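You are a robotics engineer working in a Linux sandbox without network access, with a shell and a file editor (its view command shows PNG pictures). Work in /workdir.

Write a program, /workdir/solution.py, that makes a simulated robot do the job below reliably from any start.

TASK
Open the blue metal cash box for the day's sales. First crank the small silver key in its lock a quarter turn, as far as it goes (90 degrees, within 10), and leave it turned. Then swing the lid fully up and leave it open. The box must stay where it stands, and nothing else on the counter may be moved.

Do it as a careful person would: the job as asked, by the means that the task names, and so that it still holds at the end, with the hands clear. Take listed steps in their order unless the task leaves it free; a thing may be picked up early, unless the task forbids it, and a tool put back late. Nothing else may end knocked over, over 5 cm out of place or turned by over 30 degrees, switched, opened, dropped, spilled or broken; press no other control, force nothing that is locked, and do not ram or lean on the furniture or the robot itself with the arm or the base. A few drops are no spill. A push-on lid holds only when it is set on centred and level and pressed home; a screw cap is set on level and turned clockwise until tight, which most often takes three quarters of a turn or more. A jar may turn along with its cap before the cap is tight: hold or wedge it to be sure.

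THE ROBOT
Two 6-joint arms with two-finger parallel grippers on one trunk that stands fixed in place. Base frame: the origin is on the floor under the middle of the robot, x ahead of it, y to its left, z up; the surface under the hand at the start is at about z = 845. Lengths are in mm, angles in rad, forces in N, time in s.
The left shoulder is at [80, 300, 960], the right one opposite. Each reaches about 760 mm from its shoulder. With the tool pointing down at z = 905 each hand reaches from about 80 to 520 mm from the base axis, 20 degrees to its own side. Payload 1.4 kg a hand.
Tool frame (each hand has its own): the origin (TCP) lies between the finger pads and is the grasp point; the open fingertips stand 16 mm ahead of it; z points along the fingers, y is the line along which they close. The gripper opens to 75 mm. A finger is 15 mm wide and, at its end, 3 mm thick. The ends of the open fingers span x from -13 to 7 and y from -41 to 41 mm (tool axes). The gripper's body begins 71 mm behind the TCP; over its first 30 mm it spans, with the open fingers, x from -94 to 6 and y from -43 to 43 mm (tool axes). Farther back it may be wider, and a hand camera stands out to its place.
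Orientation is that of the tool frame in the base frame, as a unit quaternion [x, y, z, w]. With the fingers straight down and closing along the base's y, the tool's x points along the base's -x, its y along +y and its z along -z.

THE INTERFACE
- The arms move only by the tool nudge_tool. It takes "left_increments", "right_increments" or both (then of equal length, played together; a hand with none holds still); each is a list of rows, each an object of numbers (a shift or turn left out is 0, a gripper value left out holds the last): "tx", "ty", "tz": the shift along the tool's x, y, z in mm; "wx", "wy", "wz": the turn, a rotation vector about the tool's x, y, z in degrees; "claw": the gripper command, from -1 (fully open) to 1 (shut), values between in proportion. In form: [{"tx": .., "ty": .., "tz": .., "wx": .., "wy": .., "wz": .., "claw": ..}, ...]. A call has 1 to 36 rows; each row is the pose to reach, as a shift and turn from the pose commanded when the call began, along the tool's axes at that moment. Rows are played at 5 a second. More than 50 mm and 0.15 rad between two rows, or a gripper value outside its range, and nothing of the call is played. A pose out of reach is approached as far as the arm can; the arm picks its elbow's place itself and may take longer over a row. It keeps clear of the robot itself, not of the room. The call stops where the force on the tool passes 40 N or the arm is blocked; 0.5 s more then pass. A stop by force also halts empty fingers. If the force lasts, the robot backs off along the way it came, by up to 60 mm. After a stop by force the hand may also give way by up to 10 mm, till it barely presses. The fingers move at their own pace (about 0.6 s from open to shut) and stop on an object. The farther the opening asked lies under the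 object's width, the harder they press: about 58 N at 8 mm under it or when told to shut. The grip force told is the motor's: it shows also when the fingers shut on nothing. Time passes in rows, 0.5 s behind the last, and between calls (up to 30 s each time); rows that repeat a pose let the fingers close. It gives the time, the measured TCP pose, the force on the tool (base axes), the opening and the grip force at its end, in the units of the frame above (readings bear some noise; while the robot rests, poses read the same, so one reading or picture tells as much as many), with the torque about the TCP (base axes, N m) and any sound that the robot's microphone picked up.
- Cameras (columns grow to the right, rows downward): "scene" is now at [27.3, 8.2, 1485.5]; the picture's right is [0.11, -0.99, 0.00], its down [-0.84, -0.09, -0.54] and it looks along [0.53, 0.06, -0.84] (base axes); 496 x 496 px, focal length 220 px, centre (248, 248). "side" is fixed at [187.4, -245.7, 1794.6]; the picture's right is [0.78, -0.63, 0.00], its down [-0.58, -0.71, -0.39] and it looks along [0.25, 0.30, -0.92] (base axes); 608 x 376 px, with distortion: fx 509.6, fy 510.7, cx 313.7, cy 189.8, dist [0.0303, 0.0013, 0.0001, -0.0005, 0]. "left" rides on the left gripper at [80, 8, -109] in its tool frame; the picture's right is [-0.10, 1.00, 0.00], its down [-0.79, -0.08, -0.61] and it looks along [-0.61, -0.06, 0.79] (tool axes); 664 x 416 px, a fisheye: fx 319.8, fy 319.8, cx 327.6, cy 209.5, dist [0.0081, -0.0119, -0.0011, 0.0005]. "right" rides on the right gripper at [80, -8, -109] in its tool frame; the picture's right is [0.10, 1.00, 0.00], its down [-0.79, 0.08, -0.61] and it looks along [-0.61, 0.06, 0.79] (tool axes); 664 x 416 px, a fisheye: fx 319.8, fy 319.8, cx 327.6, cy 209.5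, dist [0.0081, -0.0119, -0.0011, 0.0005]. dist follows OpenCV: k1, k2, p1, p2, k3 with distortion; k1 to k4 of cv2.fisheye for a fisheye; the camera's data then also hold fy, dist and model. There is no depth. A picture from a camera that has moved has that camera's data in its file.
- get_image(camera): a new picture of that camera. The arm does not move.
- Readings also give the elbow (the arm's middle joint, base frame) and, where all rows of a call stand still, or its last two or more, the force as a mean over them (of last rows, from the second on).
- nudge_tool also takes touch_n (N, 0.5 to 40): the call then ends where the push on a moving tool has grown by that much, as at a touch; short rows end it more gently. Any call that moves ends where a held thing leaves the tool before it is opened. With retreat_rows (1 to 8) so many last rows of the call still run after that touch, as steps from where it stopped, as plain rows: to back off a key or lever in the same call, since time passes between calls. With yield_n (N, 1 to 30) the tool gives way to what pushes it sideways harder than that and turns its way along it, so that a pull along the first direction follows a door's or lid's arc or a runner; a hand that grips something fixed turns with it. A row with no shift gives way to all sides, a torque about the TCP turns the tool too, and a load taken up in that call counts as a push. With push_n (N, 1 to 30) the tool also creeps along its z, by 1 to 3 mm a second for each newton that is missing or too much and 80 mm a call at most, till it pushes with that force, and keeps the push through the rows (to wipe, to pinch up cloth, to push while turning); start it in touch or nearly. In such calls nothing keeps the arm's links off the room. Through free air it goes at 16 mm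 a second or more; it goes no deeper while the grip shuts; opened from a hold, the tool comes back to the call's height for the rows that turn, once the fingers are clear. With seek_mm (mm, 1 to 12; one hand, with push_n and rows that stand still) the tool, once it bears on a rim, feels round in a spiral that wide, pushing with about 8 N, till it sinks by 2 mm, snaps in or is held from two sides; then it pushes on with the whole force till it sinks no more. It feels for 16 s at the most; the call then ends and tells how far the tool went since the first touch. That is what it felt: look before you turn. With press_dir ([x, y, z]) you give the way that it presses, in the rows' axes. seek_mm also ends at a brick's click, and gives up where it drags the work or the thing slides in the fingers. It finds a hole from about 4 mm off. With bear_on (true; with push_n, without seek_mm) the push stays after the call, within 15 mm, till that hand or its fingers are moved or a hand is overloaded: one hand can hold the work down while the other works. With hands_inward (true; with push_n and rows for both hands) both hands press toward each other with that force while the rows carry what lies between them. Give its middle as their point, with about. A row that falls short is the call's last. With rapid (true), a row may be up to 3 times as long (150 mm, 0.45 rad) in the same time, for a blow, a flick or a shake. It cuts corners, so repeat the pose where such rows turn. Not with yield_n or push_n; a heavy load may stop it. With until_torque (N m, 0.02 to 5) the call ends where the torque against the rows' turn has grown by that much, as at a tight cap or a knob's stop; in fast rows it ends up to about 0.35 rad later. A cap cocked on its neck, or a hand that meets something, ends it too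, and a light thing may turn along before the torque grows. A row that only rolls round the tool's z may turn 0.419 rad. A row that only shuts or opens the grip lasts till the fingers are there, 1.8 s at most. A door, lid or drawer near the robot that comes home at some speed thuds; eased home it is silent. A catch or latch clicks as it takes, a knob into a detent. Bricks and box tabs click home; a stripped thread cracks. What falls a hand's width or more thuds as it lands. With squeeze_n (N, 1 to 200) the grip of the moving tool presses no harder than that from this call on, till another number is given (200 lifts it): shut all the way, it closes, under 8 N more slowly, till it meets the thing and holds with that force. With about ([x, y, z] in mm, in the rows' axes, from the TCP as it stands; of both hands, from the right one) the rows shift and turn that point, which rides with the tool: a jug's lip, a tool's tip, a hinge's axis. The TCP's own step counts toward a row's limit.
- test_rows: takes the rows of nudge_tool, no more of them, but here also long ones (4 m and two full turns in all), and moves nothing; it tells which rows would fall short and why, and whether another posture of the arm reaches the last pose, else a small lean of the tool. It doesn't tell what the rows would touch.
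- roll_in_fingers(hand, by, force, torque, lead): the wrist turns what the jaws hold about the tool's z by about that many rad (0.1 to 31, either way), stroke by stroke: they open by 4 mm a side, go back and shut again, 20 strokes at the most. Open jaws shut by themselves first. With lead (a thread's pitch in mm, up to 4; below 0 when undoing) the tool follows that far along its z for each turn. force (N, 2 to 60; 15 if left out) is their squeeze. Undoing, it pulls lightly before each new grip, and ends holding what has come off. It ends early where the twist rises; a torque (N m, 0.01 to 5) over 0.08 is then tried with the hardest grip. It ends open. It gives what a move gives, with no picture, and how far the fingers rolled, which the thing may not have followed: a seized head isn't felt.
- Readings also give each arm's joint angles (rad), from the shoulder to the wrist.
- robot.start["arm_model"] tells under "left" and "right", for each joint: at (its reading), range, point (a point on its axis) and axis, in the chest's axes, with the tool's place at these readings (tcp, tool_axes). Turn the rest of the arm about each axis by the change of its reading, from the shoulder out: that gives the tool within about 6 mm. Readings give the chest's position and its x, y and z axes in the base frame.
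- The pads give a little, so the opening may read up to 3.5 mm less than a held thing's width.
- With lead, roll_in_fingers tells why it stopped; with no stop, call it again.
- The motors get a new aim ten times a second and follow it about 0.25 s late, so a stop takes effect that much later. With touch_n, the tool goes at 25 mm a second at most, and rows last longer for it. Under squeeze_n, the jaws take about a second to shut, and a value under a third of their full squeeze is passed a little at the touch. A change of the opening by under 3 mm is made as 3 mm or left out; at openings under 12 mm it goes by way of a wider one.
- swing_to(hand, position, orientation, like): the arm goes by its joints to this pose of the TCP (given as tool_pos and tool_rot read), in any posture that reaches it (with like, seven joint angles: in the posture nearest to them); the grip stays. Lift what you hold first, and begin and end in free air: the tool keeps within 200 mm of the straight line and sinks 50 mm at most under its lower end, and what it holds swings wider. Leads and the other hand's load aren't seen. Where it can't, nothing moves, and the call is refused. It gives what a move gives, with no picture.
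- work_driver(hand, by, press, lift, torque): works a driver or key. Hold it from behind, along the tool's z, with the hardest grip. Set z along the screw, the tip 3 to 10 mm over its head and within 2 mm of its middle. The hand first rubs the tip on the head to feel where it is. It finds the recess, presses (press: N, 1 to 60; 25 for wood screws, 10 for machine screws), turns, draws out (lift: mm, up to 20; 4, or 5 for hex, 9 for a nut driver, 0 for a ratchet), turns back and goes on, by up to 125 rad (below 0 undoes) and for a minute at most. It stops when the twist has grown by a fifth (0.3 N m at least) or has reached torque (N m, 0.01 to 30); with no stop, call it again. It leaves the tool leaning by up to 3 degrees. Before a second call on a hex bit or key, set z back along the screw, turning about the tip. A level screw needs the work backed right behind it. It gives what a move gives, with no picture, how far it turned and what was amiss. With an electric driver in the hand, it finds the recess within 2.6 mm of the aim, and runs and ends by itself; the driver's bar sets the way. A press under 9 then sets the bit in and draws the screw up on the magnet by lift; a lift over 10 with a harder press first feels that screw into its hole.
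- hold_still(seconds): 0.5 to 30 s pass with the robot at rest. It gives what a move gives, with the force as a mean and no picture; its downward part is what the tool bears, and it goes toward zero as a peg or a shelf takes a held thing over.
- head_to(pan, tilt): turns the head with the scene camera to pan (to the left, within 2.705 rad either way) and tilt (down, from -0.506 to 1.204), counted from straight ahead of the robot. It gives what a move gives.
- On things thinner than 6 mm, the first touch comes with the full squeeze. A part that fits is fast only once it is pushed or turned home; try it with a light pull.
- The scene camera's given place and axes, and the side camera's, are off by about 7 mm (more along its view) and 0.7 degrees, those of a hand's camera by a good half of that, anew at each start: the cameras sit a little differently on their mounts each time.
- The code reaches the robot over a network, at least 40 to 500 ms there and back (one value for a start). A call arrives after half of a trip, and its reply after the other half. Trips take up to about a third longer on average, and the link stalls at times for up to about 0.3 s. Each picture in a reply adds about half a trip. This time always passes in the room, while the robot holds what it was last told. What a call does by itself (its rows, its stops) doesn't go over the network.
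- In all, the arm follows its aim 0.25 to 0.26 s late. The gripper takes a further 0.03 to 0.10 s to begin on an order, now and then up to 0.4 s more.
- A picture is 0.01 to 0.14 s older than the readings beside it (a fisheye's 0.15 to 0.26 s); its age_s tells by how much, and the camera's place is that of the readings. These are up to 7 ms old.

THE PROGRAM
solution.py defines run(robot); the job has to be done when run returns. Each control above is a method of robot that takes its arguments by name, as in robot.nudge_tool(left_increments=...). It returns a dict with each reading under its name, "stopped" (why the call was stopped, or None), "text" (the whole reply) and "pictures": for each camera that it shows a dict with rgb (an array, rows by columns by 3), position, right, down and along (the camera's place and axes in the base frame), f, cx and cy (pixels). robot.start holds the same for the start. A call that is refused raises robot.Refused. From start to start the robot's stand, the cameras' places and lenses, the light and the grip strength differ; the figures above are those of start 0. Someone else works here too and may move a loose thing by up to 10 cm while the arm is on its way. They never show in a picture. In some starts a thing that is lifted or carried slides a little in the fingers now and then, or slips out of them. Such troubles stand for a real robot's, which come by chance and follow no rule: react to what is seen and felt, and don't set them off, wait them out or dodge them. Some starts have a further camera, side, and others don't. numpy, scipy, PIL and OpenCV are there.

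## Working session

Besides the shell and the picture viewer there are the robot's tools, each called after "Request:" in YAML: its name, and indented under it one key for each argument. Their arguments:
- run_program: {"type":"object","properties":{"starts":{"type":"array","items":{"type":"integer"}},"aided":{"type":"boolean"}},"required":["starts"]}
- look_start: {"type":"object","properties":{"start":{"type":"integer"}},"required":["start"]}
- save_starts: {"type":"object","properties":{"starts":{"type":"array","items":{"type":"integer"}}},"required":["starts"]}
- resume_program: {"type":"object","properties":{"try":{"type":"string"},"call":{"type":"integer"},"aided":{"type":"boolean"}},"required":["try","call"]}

Start 0 reads:
clock: 0.0
left_tool_pos: [397.5, 302.6, 885.5]
left_tool_rot: [-0.001, 1.0, 0.003, 0.002]
left_ft_force: [0.5, 0.7, -0.5]
left_wrist_torque: [0.02, 0.02, 0.01]
left_opening: 75.0
left_grasp_force: 0.1
left_joint angles: [-0.003, 0.466, 0.0, 1.627, 1.047, 1.576, -0.003]
left_elbow: [198.1, 301.0, 1195.7]
right_tool_pos: [397.2, -302.7, 884.3]
right_tool_rot: [0.0, 1.0, -0.003, 0.0]
right_ft_force: [-0.8, -0.1, 0.0]
right_wrist_torque: [-0.01, 0.04, 0.02]
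right_opening: 75.0
right_grasp_force: 0.0
right_joint angles: [-0.005, 0.468, 0.0, 1.628, 1.045, 1.576, -0.005]
right_elbow: [199.0, -300.9, 1195.9]
chest position: [-0.0, -0.0, 960.0]
chest axes: [[1.0, 0.0, 0.0], [0.0, 1.0, 0.0], [0.0, 0.0, 1.0]]
head pan, tilt: [0.112, 1.005]
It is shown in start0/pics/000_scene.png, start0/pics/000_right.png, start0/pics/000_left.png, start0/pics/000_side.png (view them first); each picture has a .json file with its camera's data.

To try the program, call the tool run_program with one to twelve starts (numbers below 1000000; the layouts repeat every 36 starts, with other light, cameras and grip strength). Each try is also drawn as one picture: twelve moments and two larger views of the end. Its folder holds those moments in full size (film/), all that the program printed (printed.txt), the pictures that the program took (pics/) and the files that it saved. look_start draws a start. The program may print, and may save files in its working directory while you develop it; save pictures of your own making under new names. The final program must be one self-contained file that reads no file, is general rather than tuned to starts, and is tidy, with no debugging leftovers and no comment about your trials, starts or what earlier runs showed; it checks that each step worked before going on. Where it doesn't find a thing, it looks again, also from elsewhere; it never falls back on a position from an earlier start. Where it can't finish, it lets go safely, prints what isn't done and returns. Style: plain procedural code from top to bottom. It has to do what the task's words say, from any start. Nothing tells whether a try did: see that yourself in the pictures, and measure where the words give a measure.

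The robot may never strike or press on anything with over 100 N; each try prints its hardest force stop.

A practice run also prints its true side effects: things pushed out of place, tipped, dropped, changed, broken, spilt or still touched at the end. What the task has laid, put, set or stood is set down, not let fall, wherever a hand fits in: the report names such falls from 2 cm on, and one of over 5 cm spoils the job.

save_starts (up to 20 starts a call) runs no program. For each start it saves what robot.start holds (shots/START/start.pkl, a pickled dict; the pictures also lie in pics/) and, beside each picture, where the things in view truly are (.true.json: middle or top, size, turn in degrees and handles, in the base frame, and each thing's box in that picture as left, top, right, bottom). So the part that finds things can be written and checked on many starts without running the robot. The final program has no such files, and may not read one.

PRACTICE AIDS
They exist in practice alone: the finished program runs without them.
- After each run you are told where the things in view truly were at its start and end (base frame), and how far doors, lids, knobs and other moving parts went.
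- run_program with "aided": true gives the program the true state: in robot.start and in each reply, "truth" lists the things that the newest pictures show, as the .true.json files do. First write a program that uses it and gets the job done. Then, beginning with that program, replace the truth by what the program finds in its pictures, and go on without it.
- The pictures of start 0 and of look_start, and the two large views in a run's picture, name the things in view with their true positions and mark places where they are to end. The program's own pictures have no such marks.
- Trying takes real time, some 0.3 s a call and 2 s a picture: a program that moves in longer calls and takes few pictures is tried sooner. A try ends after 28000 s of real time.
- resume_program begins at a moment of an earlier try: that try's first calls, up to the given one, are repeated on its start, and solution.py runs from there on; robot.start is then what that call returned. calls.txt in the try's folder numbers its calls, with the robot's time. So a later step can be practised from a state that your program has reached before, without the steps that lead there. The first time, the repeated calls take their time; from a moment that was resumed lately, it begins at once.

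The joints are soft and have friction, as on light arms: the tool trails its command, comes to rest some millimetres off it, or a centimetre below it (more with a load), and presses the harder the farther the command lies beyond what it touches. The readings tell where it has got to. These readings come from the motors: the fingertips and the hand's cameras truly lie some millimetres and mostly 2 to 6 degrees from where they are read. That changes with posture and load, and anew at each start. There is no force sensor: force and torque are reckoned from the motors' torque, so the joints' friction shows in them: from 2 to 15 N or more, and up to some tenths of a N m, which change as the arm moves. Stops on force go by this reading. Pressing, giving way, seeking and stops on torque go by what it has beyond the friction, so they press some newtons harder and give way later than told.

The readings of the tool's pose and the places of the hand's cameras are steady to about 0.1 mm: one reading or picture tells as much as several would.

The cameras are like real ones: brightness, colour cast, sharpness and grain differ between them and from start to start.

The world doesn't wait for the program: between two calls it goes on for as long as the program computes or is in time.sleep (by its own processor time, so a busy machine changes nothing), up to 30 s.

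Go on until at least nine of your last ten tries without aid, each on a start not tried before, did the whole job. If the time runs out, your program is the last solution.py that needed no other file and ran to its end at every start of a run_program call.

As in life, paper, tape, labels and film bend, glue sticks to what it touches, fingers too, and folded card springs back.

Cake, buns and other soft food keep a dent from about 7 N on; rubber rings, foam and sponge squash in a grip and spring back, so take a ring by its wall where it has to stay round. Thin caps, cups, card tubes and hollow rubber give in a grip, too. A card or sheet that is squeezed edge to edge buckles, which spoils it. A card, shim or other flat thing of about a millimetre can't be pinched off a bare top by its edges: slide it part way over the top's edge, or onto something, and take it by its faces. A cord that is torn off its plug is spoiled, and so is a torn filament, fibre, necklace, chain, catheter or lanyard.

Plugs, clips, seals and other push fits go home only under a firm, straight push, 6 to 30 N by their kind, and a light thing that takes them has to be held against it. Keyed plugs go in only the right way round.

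```bash
cd /workdir; ls -laR . | head -50; for f in start0/pics/*.json; do echo $f; cat $f; echo; done; nproc; python3 -c "import cv2, scipy, numpy; print(cv2.__version__, scipy.__version__, numpy.__version__)"
```

```text
.:
total 16
drwxr-xr-x  4 agent agent 4096 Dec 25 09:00 .
drwxr-xr-x 22 root  root  4096 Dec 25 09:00 ..
drwxr-xr-x  2 agent agent 4096 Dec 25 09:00 pics
drwxr-xr-x  3 agent agent 4096 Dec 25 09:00 start0

./pics:
total 8
drwxr-xr-x 2 agent agent 4096 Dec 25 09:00 .
drwxr-xr-x 4 agent agent 4096 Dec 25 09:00 ..

./start0:
total 12
drwxr-xr-x 3 agent agent 4096 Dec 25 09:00 .
drwxr-xr-x 4 agent agent 4096 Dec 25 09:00 ..
drwxr-xr-x 2 agent agent 4096 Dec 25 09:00 pics

./start0/pics:
total 1368
drwxr-xr-x 2 agent agent   4096 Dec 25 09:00 .
drwxr-xr-x 3 agent agent   4096 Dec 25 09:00 ..
-rw-r--r-- 1 agent agent    273 Jan  1  1970 000_left.json
-rw-r--r-- 1 agent agent 362973 Jan  1  1970 000_left.png
-rw-r--r-- 1 agent agent    274 Jan  1  1970 000_right.json
-rw-r--r-- 1 agent agent 349436 Jan  1  1970 000_right.png
-rw-r--r-- 1 agent agent    193 Jan  1  1970 000_scene.json
-rw-r--r-- 1 agent agent 304720 Jan  1  1970 000_scene.png
-rw-r--r-- 1 agent agent    274 Jan  1  1970 000_side.json
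-rw-r--r-- 1 agent agent 351267 Jan  1  1970 000_side.png
start0/pics/000_left.json
{"position": [317.4, 309.8, 994.5], "right": [0.0954, 0.9954, 0.0067], "down": [0.7847, -0.0793, 0.6149], "along": [0.6126, -0.0535, -0.7886], "f": 319.8, "cx": 327.6, "cy": 209.5, "fy": 319.8, "dist": [0.0081, -0.0119, -0.0011, 0.0005], "model": "fisheye", "age_s": 0.214}
start0/pics/000_right.json
{"position": [317.7, -309.6, 994.5], "right": [-0.0982, 0.9952, -0.0052], "down": [0.7863, 0.0808, 0.6125], "along": [0.6099, 0.0562, -0.7904], "f": 319.8, "cx": 327.6, "cy": 209.5, "fy": 319.8, "dist": [0.0081, -0.0119, -0.0011, 0.0005], "model": "fisheye", "age_s": 0.162}
start0/pics/000_scene.json
{"position": [27.3, 8.2, 1485.5], "right": [0.1106, -0.9939, 0.0], "down": [-0.8393, -0.0934, -0.5355], "along": [0.5322, 0.0592, -0.8445], "f": 219.6, "cx": 248.0, "cy": 248.0, "age_s": 0.044}
start0/pics/000_side.json
{"position": [187.4, -245.7, 1794.6], "right": [0.7762, -0.6305, 0.0], "down": [-0.5798, -0.7137, -0.3929], "along": [0.2477, 0.305, -0.9196], "f": 509.6, "cx": 313.7, "cy": 189.8, "fy": 510.7, "dist": [0.0303, 0.0013, 0.0001, -0.0005, 0], "model": "radial", "age_s": 0.085}
2
4.12.0 1.16.1 2.3.5
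```

View /workdir/start0/pics/000_scene.png

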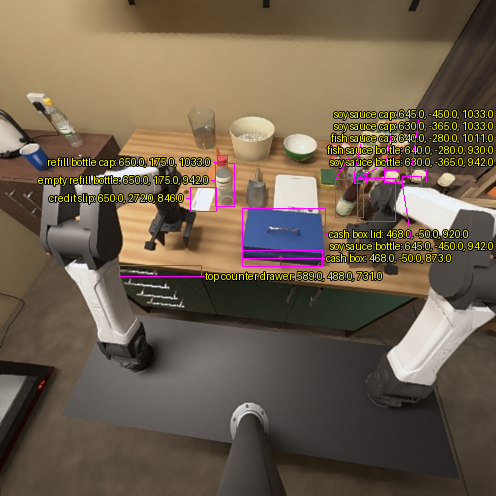

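View /workdir/start0/pics/000_right.png

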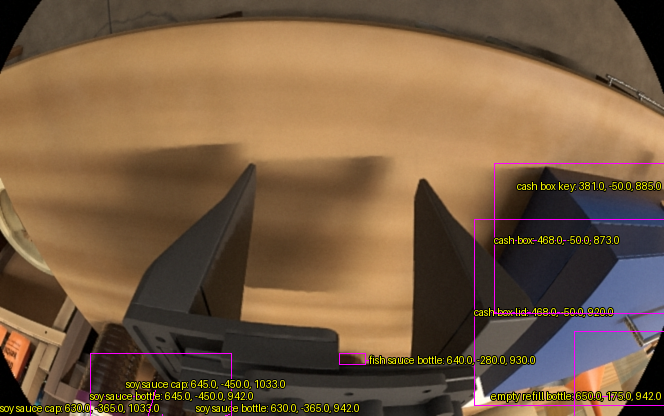

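View /workdir/start0/pics/000_left.png

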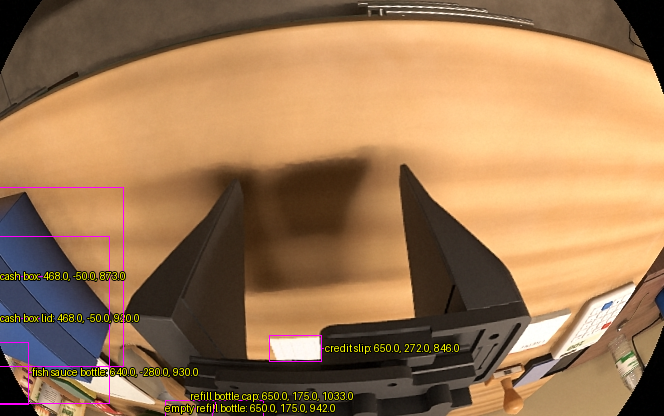

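View /workdir/start0/pics/000_side.png

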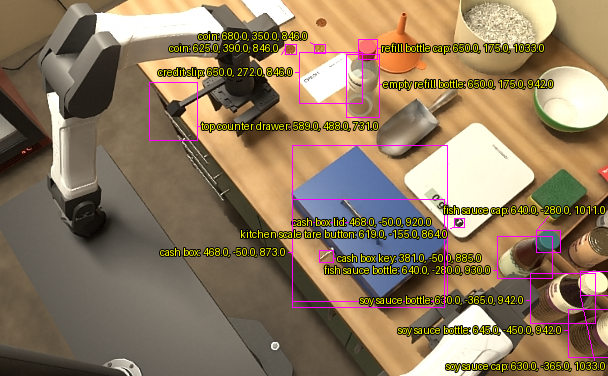

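Request:
save_starts:
  starts: [0,1,2,3,4,5,6,7,8,9,10,11,12,13,14,15,16,17,18,19]

```text
shots/0: start.pkl, pics/000_scene.true.json, pics/000_right.true.json, pics/000_left.true.json, pics/000_side.true.json
shots/1: start.pkl, pics/000_scene.true.json, pics/000_right.true.json, pics/000_left.true.json, pics/000_side.true.json
shots/2: start.pkl, pics/000_scene.true.json, pics/000_right.true.json, pics/000_left.true.json, pics/000_side.true.json
shots/3: start.pkl, pics/000_scene.true.json, pics/000_right.true.json, pics/000_left.true.json, pics/000_side.true.json
shots/4: start.pkl, pics/000_scene.true.json, pics/000_right.true.json, pics/000_left.true.json, pics/000_side.true.json
shots/5: start.pkl, pics/000_scene.true.json, pics/000_right.true.json, pics/000_left.true.json, pics/000_side.true.json
shots/6: start.pkl, pics/000_scene.true.json, pics/000_right.true.json, pics/000_left.true.json, pics/000_side.true.json
shots/7: start.pkl, pics/000_scene.true.json, pics/000_right.true.json, pics/000_left.true.json, pics/000_side.true.json
shots/8: start.pkl, pics/000_scene.true.json, pics/000_right.true.json, pics/000_left.true.json, pics/000_side.true.json
shots/9: start.pkl, pics/000_scene.true.json, pics/000_right.true.json, pics/000_left.true.json, pics/000_side.true.json
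shots/10: start.pkl, pics/000_scene.true.json, pics/000_right.true.json, pics/000_left.true.json, pics/000_side.true.json
shots/11: start.pkl, pics/000_scene.true.json, pics/000_right.true.json, pics/000_left.true.json, pics/000_side.true.json
shots/12: start.pkl, pics/000_scene.true.json, pics/000_right.true.json, pics/000_left.true.json, pics/000_side.true.json
shots/13: start.pkl, pics/000_scene.true.json, pics/000_right.true.json, pics/000_left.true.json, pics/000_side.true.json
shots/14: start.pkl, pics/000_scene.true.json, pics/000_right.true.json, pics/000_left.true.json, pics/000_side.true.json
shots/15: start.pkl, pics/000_scene.true.json, pics/000_right.true.json, pics/000_left.true.json, pics/000_side.true.json
shots/16: start.pkl, pics/000_scene.true.json, pics/000_right.true.json, pics/000_left.true.json, pics/000_side.true.json
shots/17: start.pkl, pics/000_scene.true.json, pics/000_right.true.json, pics/000_left.true.json, pics/000_side.true.json
shots/18: start.pkl, pics/000_scene.true.json, pics/000_right.true.json, pics/000_left.true.json, pics/000_side.true.json
shots/19: start.pkl, pics/000_scene.true.json, pics/000_right.true.json, pics/000_left.true.json, pics/000_side.true.json
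```

Request:
save_starts:
  starts: [20,21,22,23,24,25,26,27,28,29,30,31,32,33,34,35]

```text
shots/20: start.pkl, pics/000_scene.true.json, pics/000_right.true.json, pics/000_left.true.json, pics/000_side.true.json
shots/21: start.pkl, pics/000_scene.true.json, pics/000_right.true.json, pics/000_left.true.json, pics/000_side.true.json
shots/22: start.pkl, pics/000_scene.true.json, pics/000_right.true.json, pics/000_left.true.json, pics/000_side.true.json
shots/23: start.pkl, pics/000_scene.true.json, pics/000_right.true.json, pics/000_left.true.json, pics/000_side.true.json
shots/24: start.pkl, pics/000_scene.true.json, pics/000_right.true.json, pics/000_left.true.json, pics/000_side.true.json
shots/25: start.pkl, pics/000_scene.true.json, pics/000_right.true.json, pics/000_left.true.json, pics/000_side.true.json
shots/26: start.pkl, pics/000_scene.true.json, pics/000_right.true.json, pics/000_left.true.json, pics/000_side.true.json
shots/27: start.pkl, pics/000_scene.true.json, pics/000_right.true.json, pics/000_left.true.json, pics/000_side.true.json
shots/28: start.pkl, pics/000_scene.true.json, pics/000_right.true.json, pics/000_left.true.json, pics/000_side.true.json
shots/29: start.pkl, pics/000_scene.true.json, pics/000_right.true.json, pics/000_left.true.json, pics/000_side.true.json
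shots/30: start.pkl, pics/000_scene.true.json, pics/000_right.true.json, pics/000_left.true.json, pics/000_side.true.json
shots/31: start.pkl, pics/000_scene.true.json, pics/000_right.true.json, pics/000_left.true.json, pics/000_side.true.json
shots/32: start.pkl, pics/000_scene.true.json, pics/000_right.true.json, pics/000_left.true.json, pics/000_side.true.json
shots/33: start.pkl, pics/000_scene.true.json, pics/000_right.true.json, pics/000_left.true.json, pics/000_side.true.json
shots/34: start.pkl, pics/000_scene.true.json, pics/000_right.true.json, pics/000_left.true.json, pics/000_side.true.json
shots/35: start.pkl, pics/000_scene.true.json, pics/000_right.true.json, pics/000_left.true.json, pics/000_side.true.json
```

```bash
cd /workdir; ls shots/0 shots/0/pics; cat shots/0/pics/000_scene.true.json; echo; cat shots/0/pics/000_side.true.json; echo; python3 -c "
import pickle
d=pickle.load(open('shots/0/start.pkl','rb'))
for k,v in d.items():
    if k=='pictures':
        for c,p in v.items(): print(c,{a:(b if a!='rgb' else b.shape) for a,b in p.items()})
    else: print(k,v)
"
```

```text
shots/0:
pics
start.pkl

shots/0/pics:
000_left.json
000_left.png
000_left.true.json
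000_right.json
000_right.png
000_right.true.json
000_scene.json
000_scene.png
000_scene.true.json
000_side.json
000_side.png
000_side.true.json
{"time_s": 0.0, "things": [{"name": "cash box key", "centre": [381.0, -50.0, 885.0], "moves": "turns", "axis": [1.0, 0.0, 0.0], "pivot": [390.0, -50.0, 880.0], "now": -0.0, "shut_open": [0.0, 90.0]}, {"name": "cash box lid", "centre": [468.0, -50.0, 920.0], "moves": "turns", "axis": [0.0, 1.0, 0.0], "pivot": [551.0, -50.0, 898.0], "now": -0.0, "shut_open": [0.0, 100.0], "box": [242, 208, 325, 258]}, {"name": "soy sauce bottle", "centre": [630.0, -365.0, 942.0], "size": [60.0, 60.0, 194.0], "yaw": -160.0, "tilt": 0, "foot_top_z": [845.0, 1039.0], "box": [357, 178, 395, 221]}, {"name": "fish sauce bottle", "centre": [640.0, -280.0, 930.0], "size": [54.0, 54.0, 170.0], "yaw": -50.0, "tilt": 0, "foot_top_z": [845.0, 1015.0], "box": [335, 179, 363, 217]}, {"name": "coin", "centre": [625.0, 390.0, 846.0], "size": [24.0, 24.0, 2.0], "yaw": -90.0, "tilt": 0, "foot_top_z": [845.0, 847.0]}, {"name": "credit slip", "centre": [650.0, 272.0, 846.0], "corners": [[715.0, 308.0, 845.0], [588.0, 312.0, 845.0], [585.0, 236.0, 845.0], [712.0, 232.0, 845.0]], "top_z": 846.0, "own_corners": [[585.0, 236.0, 845.0], [712.0, 232.0, 845.0], [715.0, 308.0, 845.0], [588.0, 312.0, 845.0]], "lies_open": 1.0, "box": [190, 187, 216, 211]}, {"name": "cash box", "centre": [468.0, -50.0, 873.0], "size": [250.0, 173.0, 56.0], "yaw": -90.0, "tilt": 0, "foot_top_z": [845.0, 901.0], "box": [242, 250, 322, 266]}, {"name": "kitchen scale tare button", "centre": [619.0, -155.0, 864.0], "handles": [[619.0, -155.0, 866.0]], "moves": "slides", "axis": [0.0, 0.0, -1.0], "now": -0.0, "shut_open": [0.0, 2.0]}, {"name": "fish sauce cap", "centre": [640.0, -280.0, 1011.0], "size":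 [32.0, 32.0, 15.0], "yaw": -50.0, "tilt": 0, "foot_top_z": [1003.0, 1018.0], "box": [354, 173, 366, 183]}, {"name": "soy sauce cap", "centre": [630.0, -365.0, 1033.0], "size": [33.0, 33.0, 18.0], "yaw": -160.0, "tilt": 0, "foot_top_z": [1024.0, 1042.0], "box": [384, 170, 399, 182]}, {"name": "empty refill bottle", "centre": [650.0, 175.0, 942.0], "size": [60.0, 60.0, 194.0], "yaw": -90.0, "tilt": 0, "foot_top_z": [845.0, 1039.0], "box": [215, 163, 234, 206]}, {"name": "coin", "centre": [680.0, 350.0, 846.0], "size": [24.0, 24.0, 2.0], "yaw": -40.0, "tilt": 0, "foot_top_z": [845.0, 847.0]}, {"name": "soy sauce bottle", "centre": [645.0, -450.0, 942.0], "size": [60.0, 60.0, 194.0], "yaw": 70.0, "tilt": 0, "foot_top_z": [845.0, 1039.0], "box": [402, 176, 421, 185]}, {"name": "top counter drawer", "centre": [589.0, 488.0, 731.0], "handles": [[342.0, 488.0, 746.0]], "moves": "slides", "axis": [-1.0, 0.0, 0.0], "now": 0.0, "shut_open": [0.0, 475.0], "box": [119, 265, 201, 276]}, {"name": "refill bottle cap", "centre": [650.0, 175.0, 1033.0], "size": [33.0, 33.0, 18.0], "yaw": -90.0, "tilt": 0, "foot_top_z": [1024.0, 1042.0], "box": [217, 155, 227, 165]}, {"name": "soy sauce cap", "centre": [645.0, -450.0, 1033.0], "size": [33.0, 33.0, 18.0], "yaw": 70.0, "tilt": 0, "foot_top_z": [1024.0, 1042.0], "box": [411, 169, 426, 181]}]}
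{"time_s": 0.0, "things": [{"name": "cash box key", "centre": [381.0, -50.0, 885.0], "moves": "turns", "axis": [1.0, 0.0, 0.0], "pivot": [390.0, -50.0, 880.0], "now": -0.0, "shut_open": [0.0, 90.0], "box": [319, 250, 333, 262]}, {"name": "cash box lid", "centre": [468.0, -50.0, 920.0], "moves": "turns", "axis": [0.0, 1.0, 0.0], "pivot": [551.0, -50.0, 898.0], "now": -0.0, "shut_open": [0.0, 100.0], "box": [292, 145, 447, 301]}, {"name": "soy sauce bottle", "centre": [630.0, -365.0, 942.0], "size": [60.0, 60.0, 194.0], "yaw": -160.0, "tilt": 0, "foot_top_z": [845.0, 1039.0], "box": [530, 273, 595, 323]}, {"name": "fish sauce bottle", "centre": [640.0, -280.0, 930.0], "size": [54.0, 54.0, 170.0], "yaw": -50.0, "tilt": 0, "foot_top_z": [845.0, 1015.0], "box": [497, 236, 552, 278]}, {"name": "coin", "centre": [625.0, 390.0, 846.0], "size": [24.0, 24.0, 2.0], "yaw": -90.0, "tilt": 0, "foot_top_z": [845.0, 847.0], "box": [285, 44, 296, 54]}, {"name": "credit slip", "centre": [650.0, 272.0, 846.0], "corners": [[715.0, 308.0, 845.0], [588.0, 312.0, 845.0], [585.0, 236.0, 845.0], [712.0, 232.0, 845.0]], "top_z": 846.0, "own_corners": [[585.0, 236.0, 845.0], [712.0, 232.0, 845.0], [715.0, 308.0, 845.0], [588.0, 312.0, 845.0]], "lies_open": 1.0, "box": [299, 52, 362, 103]}, {"name": "cash box", "centre": [468.0, -50.0, 873.0], "size": [250.0, 173.0, 56.0], "yaw": -90.0, "tilt": 0, "foot_top_z": [845.0, 901.0], "box": [292, 199, 444, 307]}, {"name": "kitchen scale tare button", "centre": [619.0, -155.0, 864.0], "handles": [[619.0, -155.0, 866.0]], "moves": "slides", "axis": [0.0, 0.0, -1.0], "now": -0.0, "shut_open": [0.0, 2.0], "box": [454, 218, 464, 227]}, {"name": "fish sauce cap", "centre": [640.0, -280.0, 1011.0], "size": [32.0, 32.0, 15.0], "yaw": -50.0, "tilt": 0, "foot_top_z":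 [1003.0, 1018.0], "box": [536, 230, 560, 252]}, {"name": "soy sauce cap", "centre": [630.0, -365.0, 1033.0], "size": [33.0, 33.0, 18.0], "yaw": -160.0, "tilt": 0, "foot_top_z": [1024.0, 1042.0], "box": [580, 271, 609, 295]}, {"name": "empty refill bottle", "centre": [650.0, 175.0, 942.0], "size": [60.0, 60.0, 194.0], "yaw": -90.0, "tilt": 0, "foot_top_z": [845.0, 1039.0], "box": [346, 54, 379, 117]}, {"name": "coin", "centre": [680.0, 350.0, 846.0], "size": [24.0, 24.0, 2.0], "yaw": -40.0, "tilt": 0, "foot_top_z": [845.0, 847.0], "box": [314, 44, 325, 53]}, {"name": "soy sauce bottle", "centre": [645.0, -450.0, 942.0], "size": [60.0, 60.0, 194.0], "yaw": 70.0, "tilt": 0, "foot_top_z": [845.0, 1039.0], "box": [568, 309, 629, 357]}, {"name": "top counter drawer", "centre": [589.0, 488.0, 731.0], "handles": [[342.0, 488.0, 746.0]], "moves": "slides", "axis": [-1.0, 0.0, 0.0], "now": 0.0, "shut_open": [0.0, 475.0], "box": [149, 82, 197, 140]}, {"name": "refill bottle cap", "centre": [650.0, 175.0, 1033.0], "size": [33.0, 33.0, 18.0], "yaw": -90.0, "tilt": 0, "foot_top_z": [1024.0, 1042.0], "box": [358, 39, 377, 59]}, {"name": "soy sauce cap", "centre": [645.0, -450.0, 1033.0], "size": [33.0, 33.0, 18.0], "yaw": 70.0, "tilt": 0, "foot_top_z": [1024.0, 1042.0]}]}
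stopped None
text clock: 0.0
left_tool_pos: [397.5, 302.6, 885.5]
left_tool_rot: [-0.001, 1.0, 0.003, 0.002]
left_ft_force: [0.5, 0.7, -0.5]
left_wrist_torque: [0.02, 0.02, 0.01]
left_opening: 75.0
left_grasp_force: 0.1
left_joint angles: [-0.003, 0.466, 0.0, 1.627, 1.047, 1.576, -0.003]
left_elbow: [198.1, 301.0, 1195.7]
right_tool_pos: [397.2, -302.7, 884.3]
right_tool_rot: [0.0, 1.0, -0.003, 0.0]
right_ft_force: [-0.8, -0.1, 0.0]
right_wrist_torque: [-0.01, 0.04, 0.02]
right_opening: 75.0
right_grasp_force: 0.0
right_joint angles: [-0.005, 0.468, 0.0, 1.628, 1.045, 1.576, -0.005]
right_elbow: [199.0, -300.9, 1195.9]
chest position: [-0.0, -0.0, 960.0]
chest axes: [[1.0, 0.0, 0.0], [0.0, 1.0, 0.0], [0.0, 0.0, 1.0]]
head pan, tilt: [0.112, 1.005]
clock 0.0
left_tool_pos [397.5, 302.6, 885.5]
left_tool_rot [-0.001, 1.0, 0.003, 0.002]
left_ft_force [0.5, 0.7, -0.5]
left_wrist_torque [0.02, 0.02, 0.01]
left_opening 75.0
left_grasp_force 0.1
left_joint angles [-0.003, 0.466, 0.0, 1.627, 1.047, 1.576, -0.003]
left_elbow [198.1, 301.0, 1195.7]
right_tool_pos [397.2, -302.7, 884.3]
right_tool_rot [0.0, 1.0, -0.003, 0.0]
right_ft_force [-0.8, -0.1, 0.0]
right_wrist_torque [-0.01, 0.04, 0.02]
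right_opening 75.0
right_grasp_force 0.0
right_joint angles [-0.005, 0.468, 0.0, 1.628, 1.045, 1.576, -0.005]
right_elbow [199.0, -300.9, 1195.9]
chest position [-0.0, -0.0, 960.0]
chest axes [[1.0, 0.0, 0.0], [0.0, 1.0, 0.0], [0.0, 0.0, 1.0]]
head pan, tilt [0.112, 1.005]
scene {'position': array([  27.3,    8.2, 1485.5]), 'right': array([ 0.1106, -0.9939,  0.    ]), 'down': array([-0.8393, -0.0934, -0.5355]), 'along': array([ 0.5322,  0.0592, -0.8445]), 'f': 219.6, 'cx': 248.0, 'cy': 248.0, 'age_s': 0.044, 'rgb': (496, 496, 3)}
right {'position': array([ 317.7, -309.6,  994.5]), 'right': array([-0.0982,  0.9952, -0.0052]), 'down': array([0.7863, 0.0808, 0.6125]), 'along': array([ 0.6099,  0.0562, -0.7904]), 'f': 319.8, 'cx': 327.6, 'cy': 209.5, 'fy': 319.8, 'dist': array([ 0.0081, -0.0119, -0.0011,  0.0005]), 'model': 'fisheye', 'age_s': 0.162, 'rgb': (416, 664, 3)}
left {'position': array([317.4, 309.8, 994.5]), 'right': array([0.0954, 0.9954, 0.0067]), 'down': array([ 0.7847, -0.0793,  0.6149]), 'along': array([ 0.6126, -0.0535, -0.7886]), 'f': 319.8, 'cx': 327.6, 'cy': 209.5, 'fy': 319.8, 'dist': array([ 0.0081, -0.0119, -0.0011,  0.0005]), 'model': 'fisheye', 'age_s': 0.214, 'rgb': (416, 664, 3)}
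side {'position': array([ 187.4, -245.7, 1794.6]), 'right': array([ 0.7762, -0.6305,  0.    ]), 'down': array([-0.5798, -0.7137, -0.3929]), 'along': array([ 0.2477,  0.305 , -0.9196]), 'f': 509.6, 'cx': 313.7, 'cy': 189.8, 'fy': 510.7, 'dist': array([ 0.0303,  0.0013,  0.0001, -0.0005,  0.    ]), 'model': 'radial', 'age_s': 0.085, 'rgb': (376, 608, 3)}
arm_model {'left': {'at': [-0.00436, 0.46548, 0.0, 1.627, 1.04632, 1.5769, -0.00332], 'range': [[-2.58309, 3.01942], [-1.53589, 2.05949], [0.0, 0.0], [0.03491, 3.05433], [-1.53589, 1.53589], [0.03491, 3.10669], [-2.05949, 2.05949]], 'point': [[60.0, 300.0, -40.9], [80.0, 300.1, 0.0], [80.0, 300.1, 0.0], [198.5, 300.6, 235.9], [440.8, 301.6, 165.9], [480.5, 301.8, 92.0], [441.1, 301.9, 56.6]], 'axis': [[0.0, 0.0, -1.0], [-0.0043, 1.0, 0.0], [0.0, 0.0, 0.0], [-0.0043, 1.0, 0.0], [-0.0043, 1.0, 0.0], [1.0, 0.0043, 0.0029], [-0.0028, -0.0061, 1.0]], 'slides': [False, False, False, False, False, False, False], 'tcp': [397.5, 302.6, -74.5], 'tool_axes': [[-1.0, -0.001, -0.0028], [-0.001, 1.0, 0.0061], [0.0028, 0.0061, -1.0]]}, 'right': {'at': [-0.00489, 0.46827, 0.0, 1.62804, 1.04545, 1.57603, -0.00436], 'range': [[-2.58309, 3.01942], [-1.53589, 2.05949], [0.0, 0.0], [0.03491, 3.05433], [-1.53589, 1.53589], [0.03491, 3.10669], [-2.05949, 2.05949]], 'point': [[60.0, -300.0, -40.9], [80.0, -300.1, 0.0], [80.0, -300.1, 0.0], [199.2, -300.7, 235.6], [441.2, -301.8, 164.6], [480.7, -302.1, 90.6], [441.2, -302.1, 55.3]], 'axis': [[0.0, 0.0, 1.0], [0.0049, 1.0, 0.0], [0.0, 0.0, 0.0], [0.0049, 1.0, 0.0], [0.0049, 1.0, 0.0], [-1.0, 0.0049, 0.0002], [-0.0002, -0.0053, -1.0]], 'slides': [False, False, False, False, False, False, False], 'tcp': [397.1, -302.7, -75.7], 'tool_axes': [[-1.0, 0.0005, 0.0002], [0.0005, 1.0, -0.0053], [-0.0002, -0.0053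, -1.0]]}}
```

```bash
cd /workdir; cat > summ.py <<'E'
import pickle, json, glob, numpy as np
for s in range(36):
    d=pickle.load(open(f'shots/{s}/start.pkl','rb'))
    th={}
    for f in glob.glob(f'shots/{s}/pics/*.true.json'):
        for t in json.load(open(f))['things']:
            th.setdefault(t['name'],t)
    k=th.get('cash box key');l=th.get('cash box lid');b=th.get('cash box')
    print(s, 'box',b['centre'],b['size'],b['yaw'],b['foot_top_z'],'key',k and (k['centre'],k['pivot'],k['axis'],k['shut_open']),'lid',l['centre'],l['pivot'],l['shut_open'], d['left_tool_pos'], d['head pan, tilt'], d['chest position'], list(d['pictures']))
E
python3 summ.py
```

```text
0 box [468.0, -50.0, 873.0] [250.0, 173.0, 56.0] -90.0 [845.0, 901.0] key ([381.0, -50.0, 885.0], [390.0, -50.0, 880.0], [1.0, 0.0, 0.0], [0.0, 90.0]) lid [468.0, -50.0, 920.0] [551.0, -50.0, 898.0] [0.0, 100.0] [397.5, 302.6, 885.5] [0.112, 1.005] [-0.0, -0.0, 960.0] ['scene', 'right', 'left', 'side']
1 box [468.0, 0.0, 873.0] [250.0, 173.0, 56.0] -90.0 [845.0, 901.0] key ([381.0, 0.0, 885.0], [390.0, 0.0, 880.0], [1.0, 0.0, 0.0], [0.0, 90.0]) lid [468.0, 0.0, 920.0] [551.0, 0.0, 898.0] [0.0, 100.0] [400.4, 302.5, 892.4] [0.023, 1.037] [-0.0, -0.2, 960.0] ['scene', 'right', 'left', 'side']
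2 box [518.0, 0.0, 873.0] [250.0, 173.0, 56.0] -90.0 [845.0, 901.0] key ([431.0, 0.0, 885.0], [440.0, 0.0, 880.0], [1.0, 0.0, 0.0], [0.0, 90.0]) lid [518.0, 0.0, 920.0] [601.0, 0.0, 898.0] [0.0, 100.0] [398.3, 302.9, 885.4] [0.059, 0.988] [0.1, -0.1, 960.0] ['scene', 'right', 'left', 'side']
3 box [468.0, -50.0, 873.0] [250.0, 173.0, 56.0] -90.0 [845.0, 901.0] key ([381.0, -50.0, 885.0], [390.0, -50.0, 880.0], [1.0, 0.0, 0.0], [0.0, 90.0]) lid [468.0, -50.0, 920.0] [551.0, -50.0, 898.0] [0.0, 100.0] [396.8, 298.8, 884.4] [-0.066, 1.019] [-0.1, -0.1, 960.0] ['scene', 'right', 'left', 'side']
4 box [468.0, 0.0, 873.0] [250.0, 173.0, 56.0] -90.0 [845.0, 901.0] key ([381.0, 0.0, 885.0], [390.0, 0.0, 880.0], [1.0, 0.0, 0.0], [0.0, 90.0]) lid [468.0, 0.0, 920.0] [551.0, 0.0, 898.0] [0.0, 100.0] [398.3, 299.7, 885.1] [0.173, 0.923] [-0.0, 0.2, 959.9] ['scene', 'right', 'left', 'side']
5 box [518.0, 0.0, 873.0] [250.0, 173.0, 56.0] -90.0 [845.0, 901.0] key ([431.0, 0.0, 885.0], [440.0, 0.0, 880.0], [1.0, 0.0, 0.0], [0.0, 90.0]) lid [518.0, 0.0, 920.0] [601.0, 0.0, 898.0] [0.0, 100.0] [396.5, 303.0, 884.5] [-0.229, 1.089] [-0.0, -0.0, 960.0] ['scene', 'right', 'left', 'side']
6 box [468.0, -50.0, 873.0] [250.0, 173.0, 56.0] -90.0 [845.0, 901.0] key ([381.0, -50.0, 885.0], [390.0, -50.0, 880.0], [1.0, 0.0, 0.0], [0.0, 90.0]) lid [468.0, -50.0, 920.0] [551.0, -50.0, 898.0] [0.0, 100.0] [397.4, 302.9, 884.7] [0.14, 1.012] [0.1, -0.1, 960.0] ['scene', 'right', 'left', 'side']
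7 box [468.0, 0.0, 873.0] [250.0, 173.0, 56.0] -90.0 [845.0, 901.0] key ([381.0, 0.0, 885.0], [390.0, 0.0, 880.0], [1.0, 0.0, 0.0], [0.0, 90.0]) lid [468.0, 0.0, 920.0] [551.0, 0.0, 898.0] [0.0, 100.0] [398.5, 301.2, 884.8] [-0.162, 0.834] [0.0, 0.0, 960.0] ['scene', 'right', 'left', 'side']
8 box [518.0, 0.0, 873.0] [250.0, 173.0, 56.0] -90.0 [845.0, 901.0] key ([431.0, 0.0, 885.0], [440.0, 0.0, 880.0], [1.0, 0.0, 0.0], [0.0, 90.0]) lid [518.0, 0.0, 920.0] [601.0, 0.0, 898.0] [0.0, 100.0] [397.7, 299.8, 885.2] [-0.068, 1.018] [-0.1, 0.1, 960.0] ['scene', 'right', 'left', 'side']
9 box [468.0, -50.0, 873.0] [250.0, 173.0, 56.0] -90.0 [845.0, 901.0] key ([381.0, -50.0, 885.0], [390.0, -50.0, 880.0], [1.0, 0.0, 0.0], [0.0, 90.0]) lid [468.0, -50.0, 920.0] [551.0, -50.0, 898.0] [0.0, 100.0] [398.8, 297.4, 886.1] [0.105, 0.983] [-0.0, 0.1, 960.1] ['scene', 'right', 'left', 'side']
10 box [468.0, 0.0, 873.0] [250.0, 173.0, 56.0] -90.0 [845.0, 901.0] key ([381.0, 0.0, 885.0], [390.0, 0.0, 880.0], [1.0, 0.0, 0.0], [0.0, 90.0]) lid [468.0, 0.0, 920.0] [551.0, 0.0, 898.0] [0.0, 100.0] [398.0, 301.7, 884.3] [-0.084, 0.972] [0.1, -0.1, 960.0] ['scene', 'right', 'left', 'side']
11 box [518.0, 0.0, 873.0] [250.0, 173.0, 56.0] -90.0 [845.0, 901.0] key ([431.0, 0.0, 885.0], [440.0, 0.0, 880.0], [1.0, 0.0, 0.0], [0.0, 90.0]) lid [518.0, 0.0, 920.0] [601.0, 0.0, 898.0] [0.0, 100.0] [397.0, 303.0, 885.2] [0.124, 0.895] [0.0, 0.0, 959.8] ['scene', 'right', 'left', 'side']
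12 box [468.0, 0.0, 873.0] [250.0, 173.0, 56.0] -90.0 [845.0, 901.0] key ([381.0, 0.0, 885.0], [390.0, 0.0, 880.0], [1.0, 0.0, 0.0], [0.0, 90.0]) lid [468.0, 0.0, 920.0] [551.0, 0.0, 898.0] [0.0, 100.0] [397.9, 297.0, 885.3] [0.023, 0.728] [0.0, -0.0, 960.1] ['scene', 'right', 'left', 'side']
13 box [518.0, 0.0, 873.0] [250.0, 173.0, 56.0] -90.0 [845.0, 901.0] key ([431.0, 0.0, 885.0], [440.0, 0.0, 880.0], [1.0, 0.0, 0.0], [0.0, 90.0]) lid [518.0, 0.0, 920.0] [601.0, 0.0, 898.0] [0.0, 100.0] [399.5, 299.7, 884.5] [0.215, 0.988] [-0.1, 0.1, 960.0] ['scene', 'right', 'left', 'side']
14 box [468.0, 0.0, 873.0] [250.0, 173.0, 56.0] -90.0 [845.0, 901.0] key ([381.0, 0.0, 885.0], [390.0, 0.0, 880.0], [1.0, 0.0, 0.0], [0.0, 90.0]) lid [468.0, 0.0, 920.0] [551.0, 0.0, 898.0] [0.0, 100.0] [398.0, 300.8, 885.4] [0.267, 0.888] [0.2, 0.1, 960.0] ['scene', 'right', 'left', 'side']
15 box [518.0, 0.0, 873.0] [250.0, 173.0, 56.0] -90.0 [845.0, 901.0] key ([431.0, 0.0, 885.0], [440.0, 0.0, 880.0], [1.0, 0.0, 0.0], [0.0, 90.0]) lid [518.0, 0.0, 920.0] [601.0, 0.0, 898.0] [0.0, 100.0] [397.9, 297.2, 886.2] [-0.162, 1.07] [0.1, -0.0, 960.1] ['scene', 'right', 'left', 'side']
16 box [468.0, 0.0, 873.0] [250.0, 173.0, 56.0] -90.0 [845.0, 901.0] key ([381.0, 0.0, 885.0], [390.0, 0.0, 880.0], [1.0, 0.0, 0.0], [0.0, 90.0]) lid [468.0, 0.0, 920.0] [551.0, 0.0, 898.0] [0.0, 100.0] [397.7, 302.2, 886.0] [-0.222, 1.07] [-0.1, -0.1, 960.1] ['scene', 'right', 'left', 'side']
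17 box [518.0, 0.0, 873.0] [250.0, 173.0, 56.0] -90.0 [845.0, 901.0] key ([431.0, 0.0, 885.0], [440.0, 0.0, 880.0], [1.0, 0.0, 0.0], [0.0, 90.0]) lid [518.0, 0.0, 920.0] [601.0, 0.0, 898.0] [0.0, 100.0] [398.0, 299.1, 885.5] [0.021, 0.944] [-0.0, -0.1, 960.0] ['scene', 'right', 'left', 'side']
18 box [468.0, 0.0, 873.0] [250.0, 173.0, 56.0] -90.0 [845.0, 901.0] key ([381.0, 0.0, 885.0], [390.0, 0.0, 880.0], [1.0, 0.0, 0.0], [0.0, 90.0]) lid [468.0, 0.0, 920.0] [551.0, 0.0, 898.0] [0.0, 100.0] [397.2, 303.1, 889.2] [-0.023, 1.025] [-0.0, 0.1, 960.1] ['scene', 'right', 'left', 'side']
19 box [518.0, 0.0, 873.0] [250.0, 173.0, 56.0] -90.0 [845.0, 901.0] key ([431.0, 0.0, 885.0], [440.0, 0.0, 880.0], [1.0, 0.0, 0.0], [0.0, 90.0]) lid [518.0, 0.0, 920.0] [601.0, 0.0, 898.0] [0.0, 100.0] [392.7, 298.0, 881.4] [-0.171, 0.805] [0.1, 0.0, 960.2] ['scene', 'right', 'left', 'side']
20 box [468.0, 0.0, 873.0] [250.0, 173.0, 56.0] -90.0 [845.0, 901.0] key ([381.0, 0.0, 885.0], [390.0, 0.0, 880.0], [1.0, 0.0, 0.0], [0.0, 90.0]) lid [468.0, 0.0, 920.0] [551.0, 0.0, 898.0] [0.0, 100.0] [395.5, 301.0, 885.8] [-0.101, 0.991] [0.2, 0.0, 960.0] ['scene', 'right', 'left', 'side']
21 box [518.0, 0.0, 873.0] [250.0, 173.0, 56.0] -90.0 [845.0, 901.0] key ([431.0, 0.0, 885.0], [440.0, 0.0, 880.0], [1.0, 0.0, 0.0], [0.0, 90.0]) lid [518.0, 0.0, 920.0] [601.0, 0.0, 898.0] [0.0, 100.0] [398.0, 301.1, 885.6] [0.251, 0.712] [0.1, -0.1, 959.9] ['scene', 'right', 'left', 'side']
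22 box [468.0, 0.0, 873.0] [250.0, 173.0, 56.0] -90.0 [845.0, 901.0] key ([381.0, 0.0, 885.0], [390.0, 0.0, 880.0], [1.0, 0.0, 0.0], [0.0, 90.0]) lid [468.0, 0.0, 920.0] [551.0, 0.0, 898.0] [0.0, 100.0] [395.8, 302.0, 887.6] [-0.052, 0.956] [-0.1, 0.0, 960.2] ['scene', 'right', 'left', 'side']
23 box [518.0, 0.0, 873.0] [250.0, 173.0, 56.0] -90.0 [845.0, 901.0] key ([431.0, 0.0, 885.0], [440.0, 0.0, 880.0], [1.0, 0.0, 0.0], [0.0, 90.0]) lid [518.0, 0.0, 920.0] [601.0, 0.0, 898.0] [0.0, 100.0] [397.9, 299.2, 885.7] [0.154, 0.911] [0.1, 0.0, 960.1] ['scene', 'right', 'left', 'side']
24 box [468.0, 0.0, 873.0] [250.0, 173.0, 56.0] -90.0 [845.0, 901.0] key ([381.0, 0.0, 885.0], [390.0, 0.0, 880.0], [1.0, 0.0, 0.0], [0.0, 90.0]) lid [468.0, 0.0, 920.0] [551.0, 0.0, 898.0] [0.0, 100.0] [394.7, 299.6, 891.1] [-0.093, 1.056] [-0.2, -0.1, 960.0] ['scene', 'right', 'left', 'side']
25 box [518.0, 0.0, 873.0] [250.0, 173.0, 56.0] -90.0 [845.0, 901.0] key ([431.0, 0.0, 885.0], [440.0, 0.0, 880.0], [1.0, 0.0, 0.0], [0.0, 90.0]) lid [518.0, 0.0, 920.0] [601.0, 0.0, 898.0] [0.0, 100.0] [399.5, 301.6, 884.6] [0.246, 0.963] [-0.1, 0.0, 960.0] ['scene', 'right', 'left', 'side']
26 box [468.0, 0.0, 873.0] [250.0, 173.0, 56.0] -90.0 [845.0, 901.0] key ([381.0, 0.0, 885.0], [390.0, 0.0, 880.0], [1.0, 0.0, 0.0], [0.0, 90.0]) lid [468.0, 0.0, 920.0] [551.0, 0.0, 898.0] [0.0, 100.0] [397.7, 302.4, 885.4] [-0.024, 0.918] [0.1, 0.0, 959.9] ['scene', 'right', 'left', 'side']
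27 box [518.0, 0.0, 873.0] [250.0, 173.0, 56.0] -90.0 [845.0, 901.0] key ([431.0, 0.0, 885.0], [440.0, 0.0, 880.0], [1.0, 0.0, 0.0], [0.0, 90.0]) lid [518.0, 0.0, 920.0] [601.0, 0.0, 898.0] [0.0, 100.0] [398.2, 297.1, 885.0] [0.077, 0.82] [0.0, -0.0, 960.1] ['scene', 'right', 'left', 'side']
28 box [518.0, 0.0, 873.0] [250.0, 173.0, 56.0] -90.0 [845.0, 901.0] key ([431.0, 0.0, 885.0], [440.0, 0.0, 880.0], [1.0, 0.0, 0.0], [0.0, 90.0]) lid [518.0, 0.0, 920.0] [601.0, 0.0, 898.0] [0.0, 100.0] [395.9, 302.8, 887.1] [0.026, 0.969] [-0.1, 0.0, 960.1] ['scene', 'right', 'left', 'side']
29 box [518.0, 0.0, 873.0] [250.0, 173.0, 56.0] -90.0 [845.0, 901.0] key ([431.0, 0.0, 885.0], [440.0, 0.0, 880.0], [1.0, 0.0, 0.0], [0.0, 90.0]) lid [518.0, 0.0, 920.0] [601.0, 0.0, 898.0] [0.0, 100.0] [398.7, 300.9, 884.9] [0.12, 0.993] [-0.0, -0.0, 960.0] ['scene', 'right', 'left', 'side']
30 box [518.0, 0.0, 873.0] [250.0, 173.0, 56.0] -90.0 [845.0, 901.0] key ([431.0, 0.0, 885.0], [440.0, 0.0, 880.0], [1.0, 0.0, 0.0], [0.0, 90.0]) lid [518.0, 0.0, 920.0] [601.0, 0.0, 898.0] [0.0, 100.0] [398.0, 298.1, 885.0] [0.134, 1.047] [0.2, 0.1, 960.1] ['scene', 'right', 'left', 'side']
31 box [518.0, 0.0, 873.0] [250.0, 173.0, 56.0] -90.0 [845.0, 901.0] key ([431.0, 0.0, 885.0], [440.0, 0.0, 880.0], [1.0, 0.0, 0.0], [0.0, 90.0]) lid [518.0, 0.0, 920.0] [601.0, 0.0, 898.0] [0.0, 100.0] [395.8, 301.8, 888.9] [-0.155, 0.819] [-0.0, 0.0, 959.9] ['scene', 'right', 'left', 'side']
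32 box [518.0, 0.0, 873.0] [250.0, 173.0, 56.0] -90.0 [845.0, 901.0] key ([431.0, 0.0, 885.0], [440.0, 0.0, 880.0], [1.0, 0.0, 0.0], [0.0, 90.0]) lid [518.0, 0.0, 920.0] [601.0, 0.0, 898.0] [0.0, 100.0] [399.2, 299.6, 884.9] [-0.049, 1.005] [0.0, -0.3, 959.9] ['scene', 'right', 'left', 'side']
33 box [518.0, 0.0, 873.0] [250.0, 173.0, 56.0] -90.0 [845.0, 901.0] key ([431.0, 0.0, 885.0], [440.0, 0.0, 880.0], [1.0, 0.0, 0.0], [0.0, 90.0]) lid [518.0, 0.0, 920.0] [601.0, 0.0, 898.0] [0.0, 100.0] [397.0, 300.3, 884.8] [0.044, 0.78] [0.0, -0.0, 959.9] ['scene', 'right', 'left', 'side']
34 box [518.0, 0.0, 873.0] [250.0, 173.0, 56.0] -90.0 [845.0, 901.0] key ([431.0, 0.0, 885.0], [440.0, 0.0, 880.0], [1.0, 0.0, 0.0], [0.0, 90.0]) lid [518.0, 0.0, 920.0] [601.0, 0.0, 898.0] [0.0, 100.0] [396.3, 299.8, 888.4] [0.138, 0.897] [-0.1, 0.1, 960.1] ['scene', 'right', 'left', 'side']
35 box [518.0, 0.0, 873.0] [250.0, 173.0, 56.0] -90.0 [845.0, 901.0] key ([431.0, 0.0, 885.0], [440.0, 0.0, 880.0], [1.0, 0.0, 0.0], [0.0, 90.0]) lid [518.0, 0.0, 920.0] [601.0, 0.0, 898.0] [0.0, 100.0] [396.9, 302.6, 885.0] [0.162, 0.953] [-0.0, 0.1, 960.1] ['scene', 'right', 'left', 'side']
```

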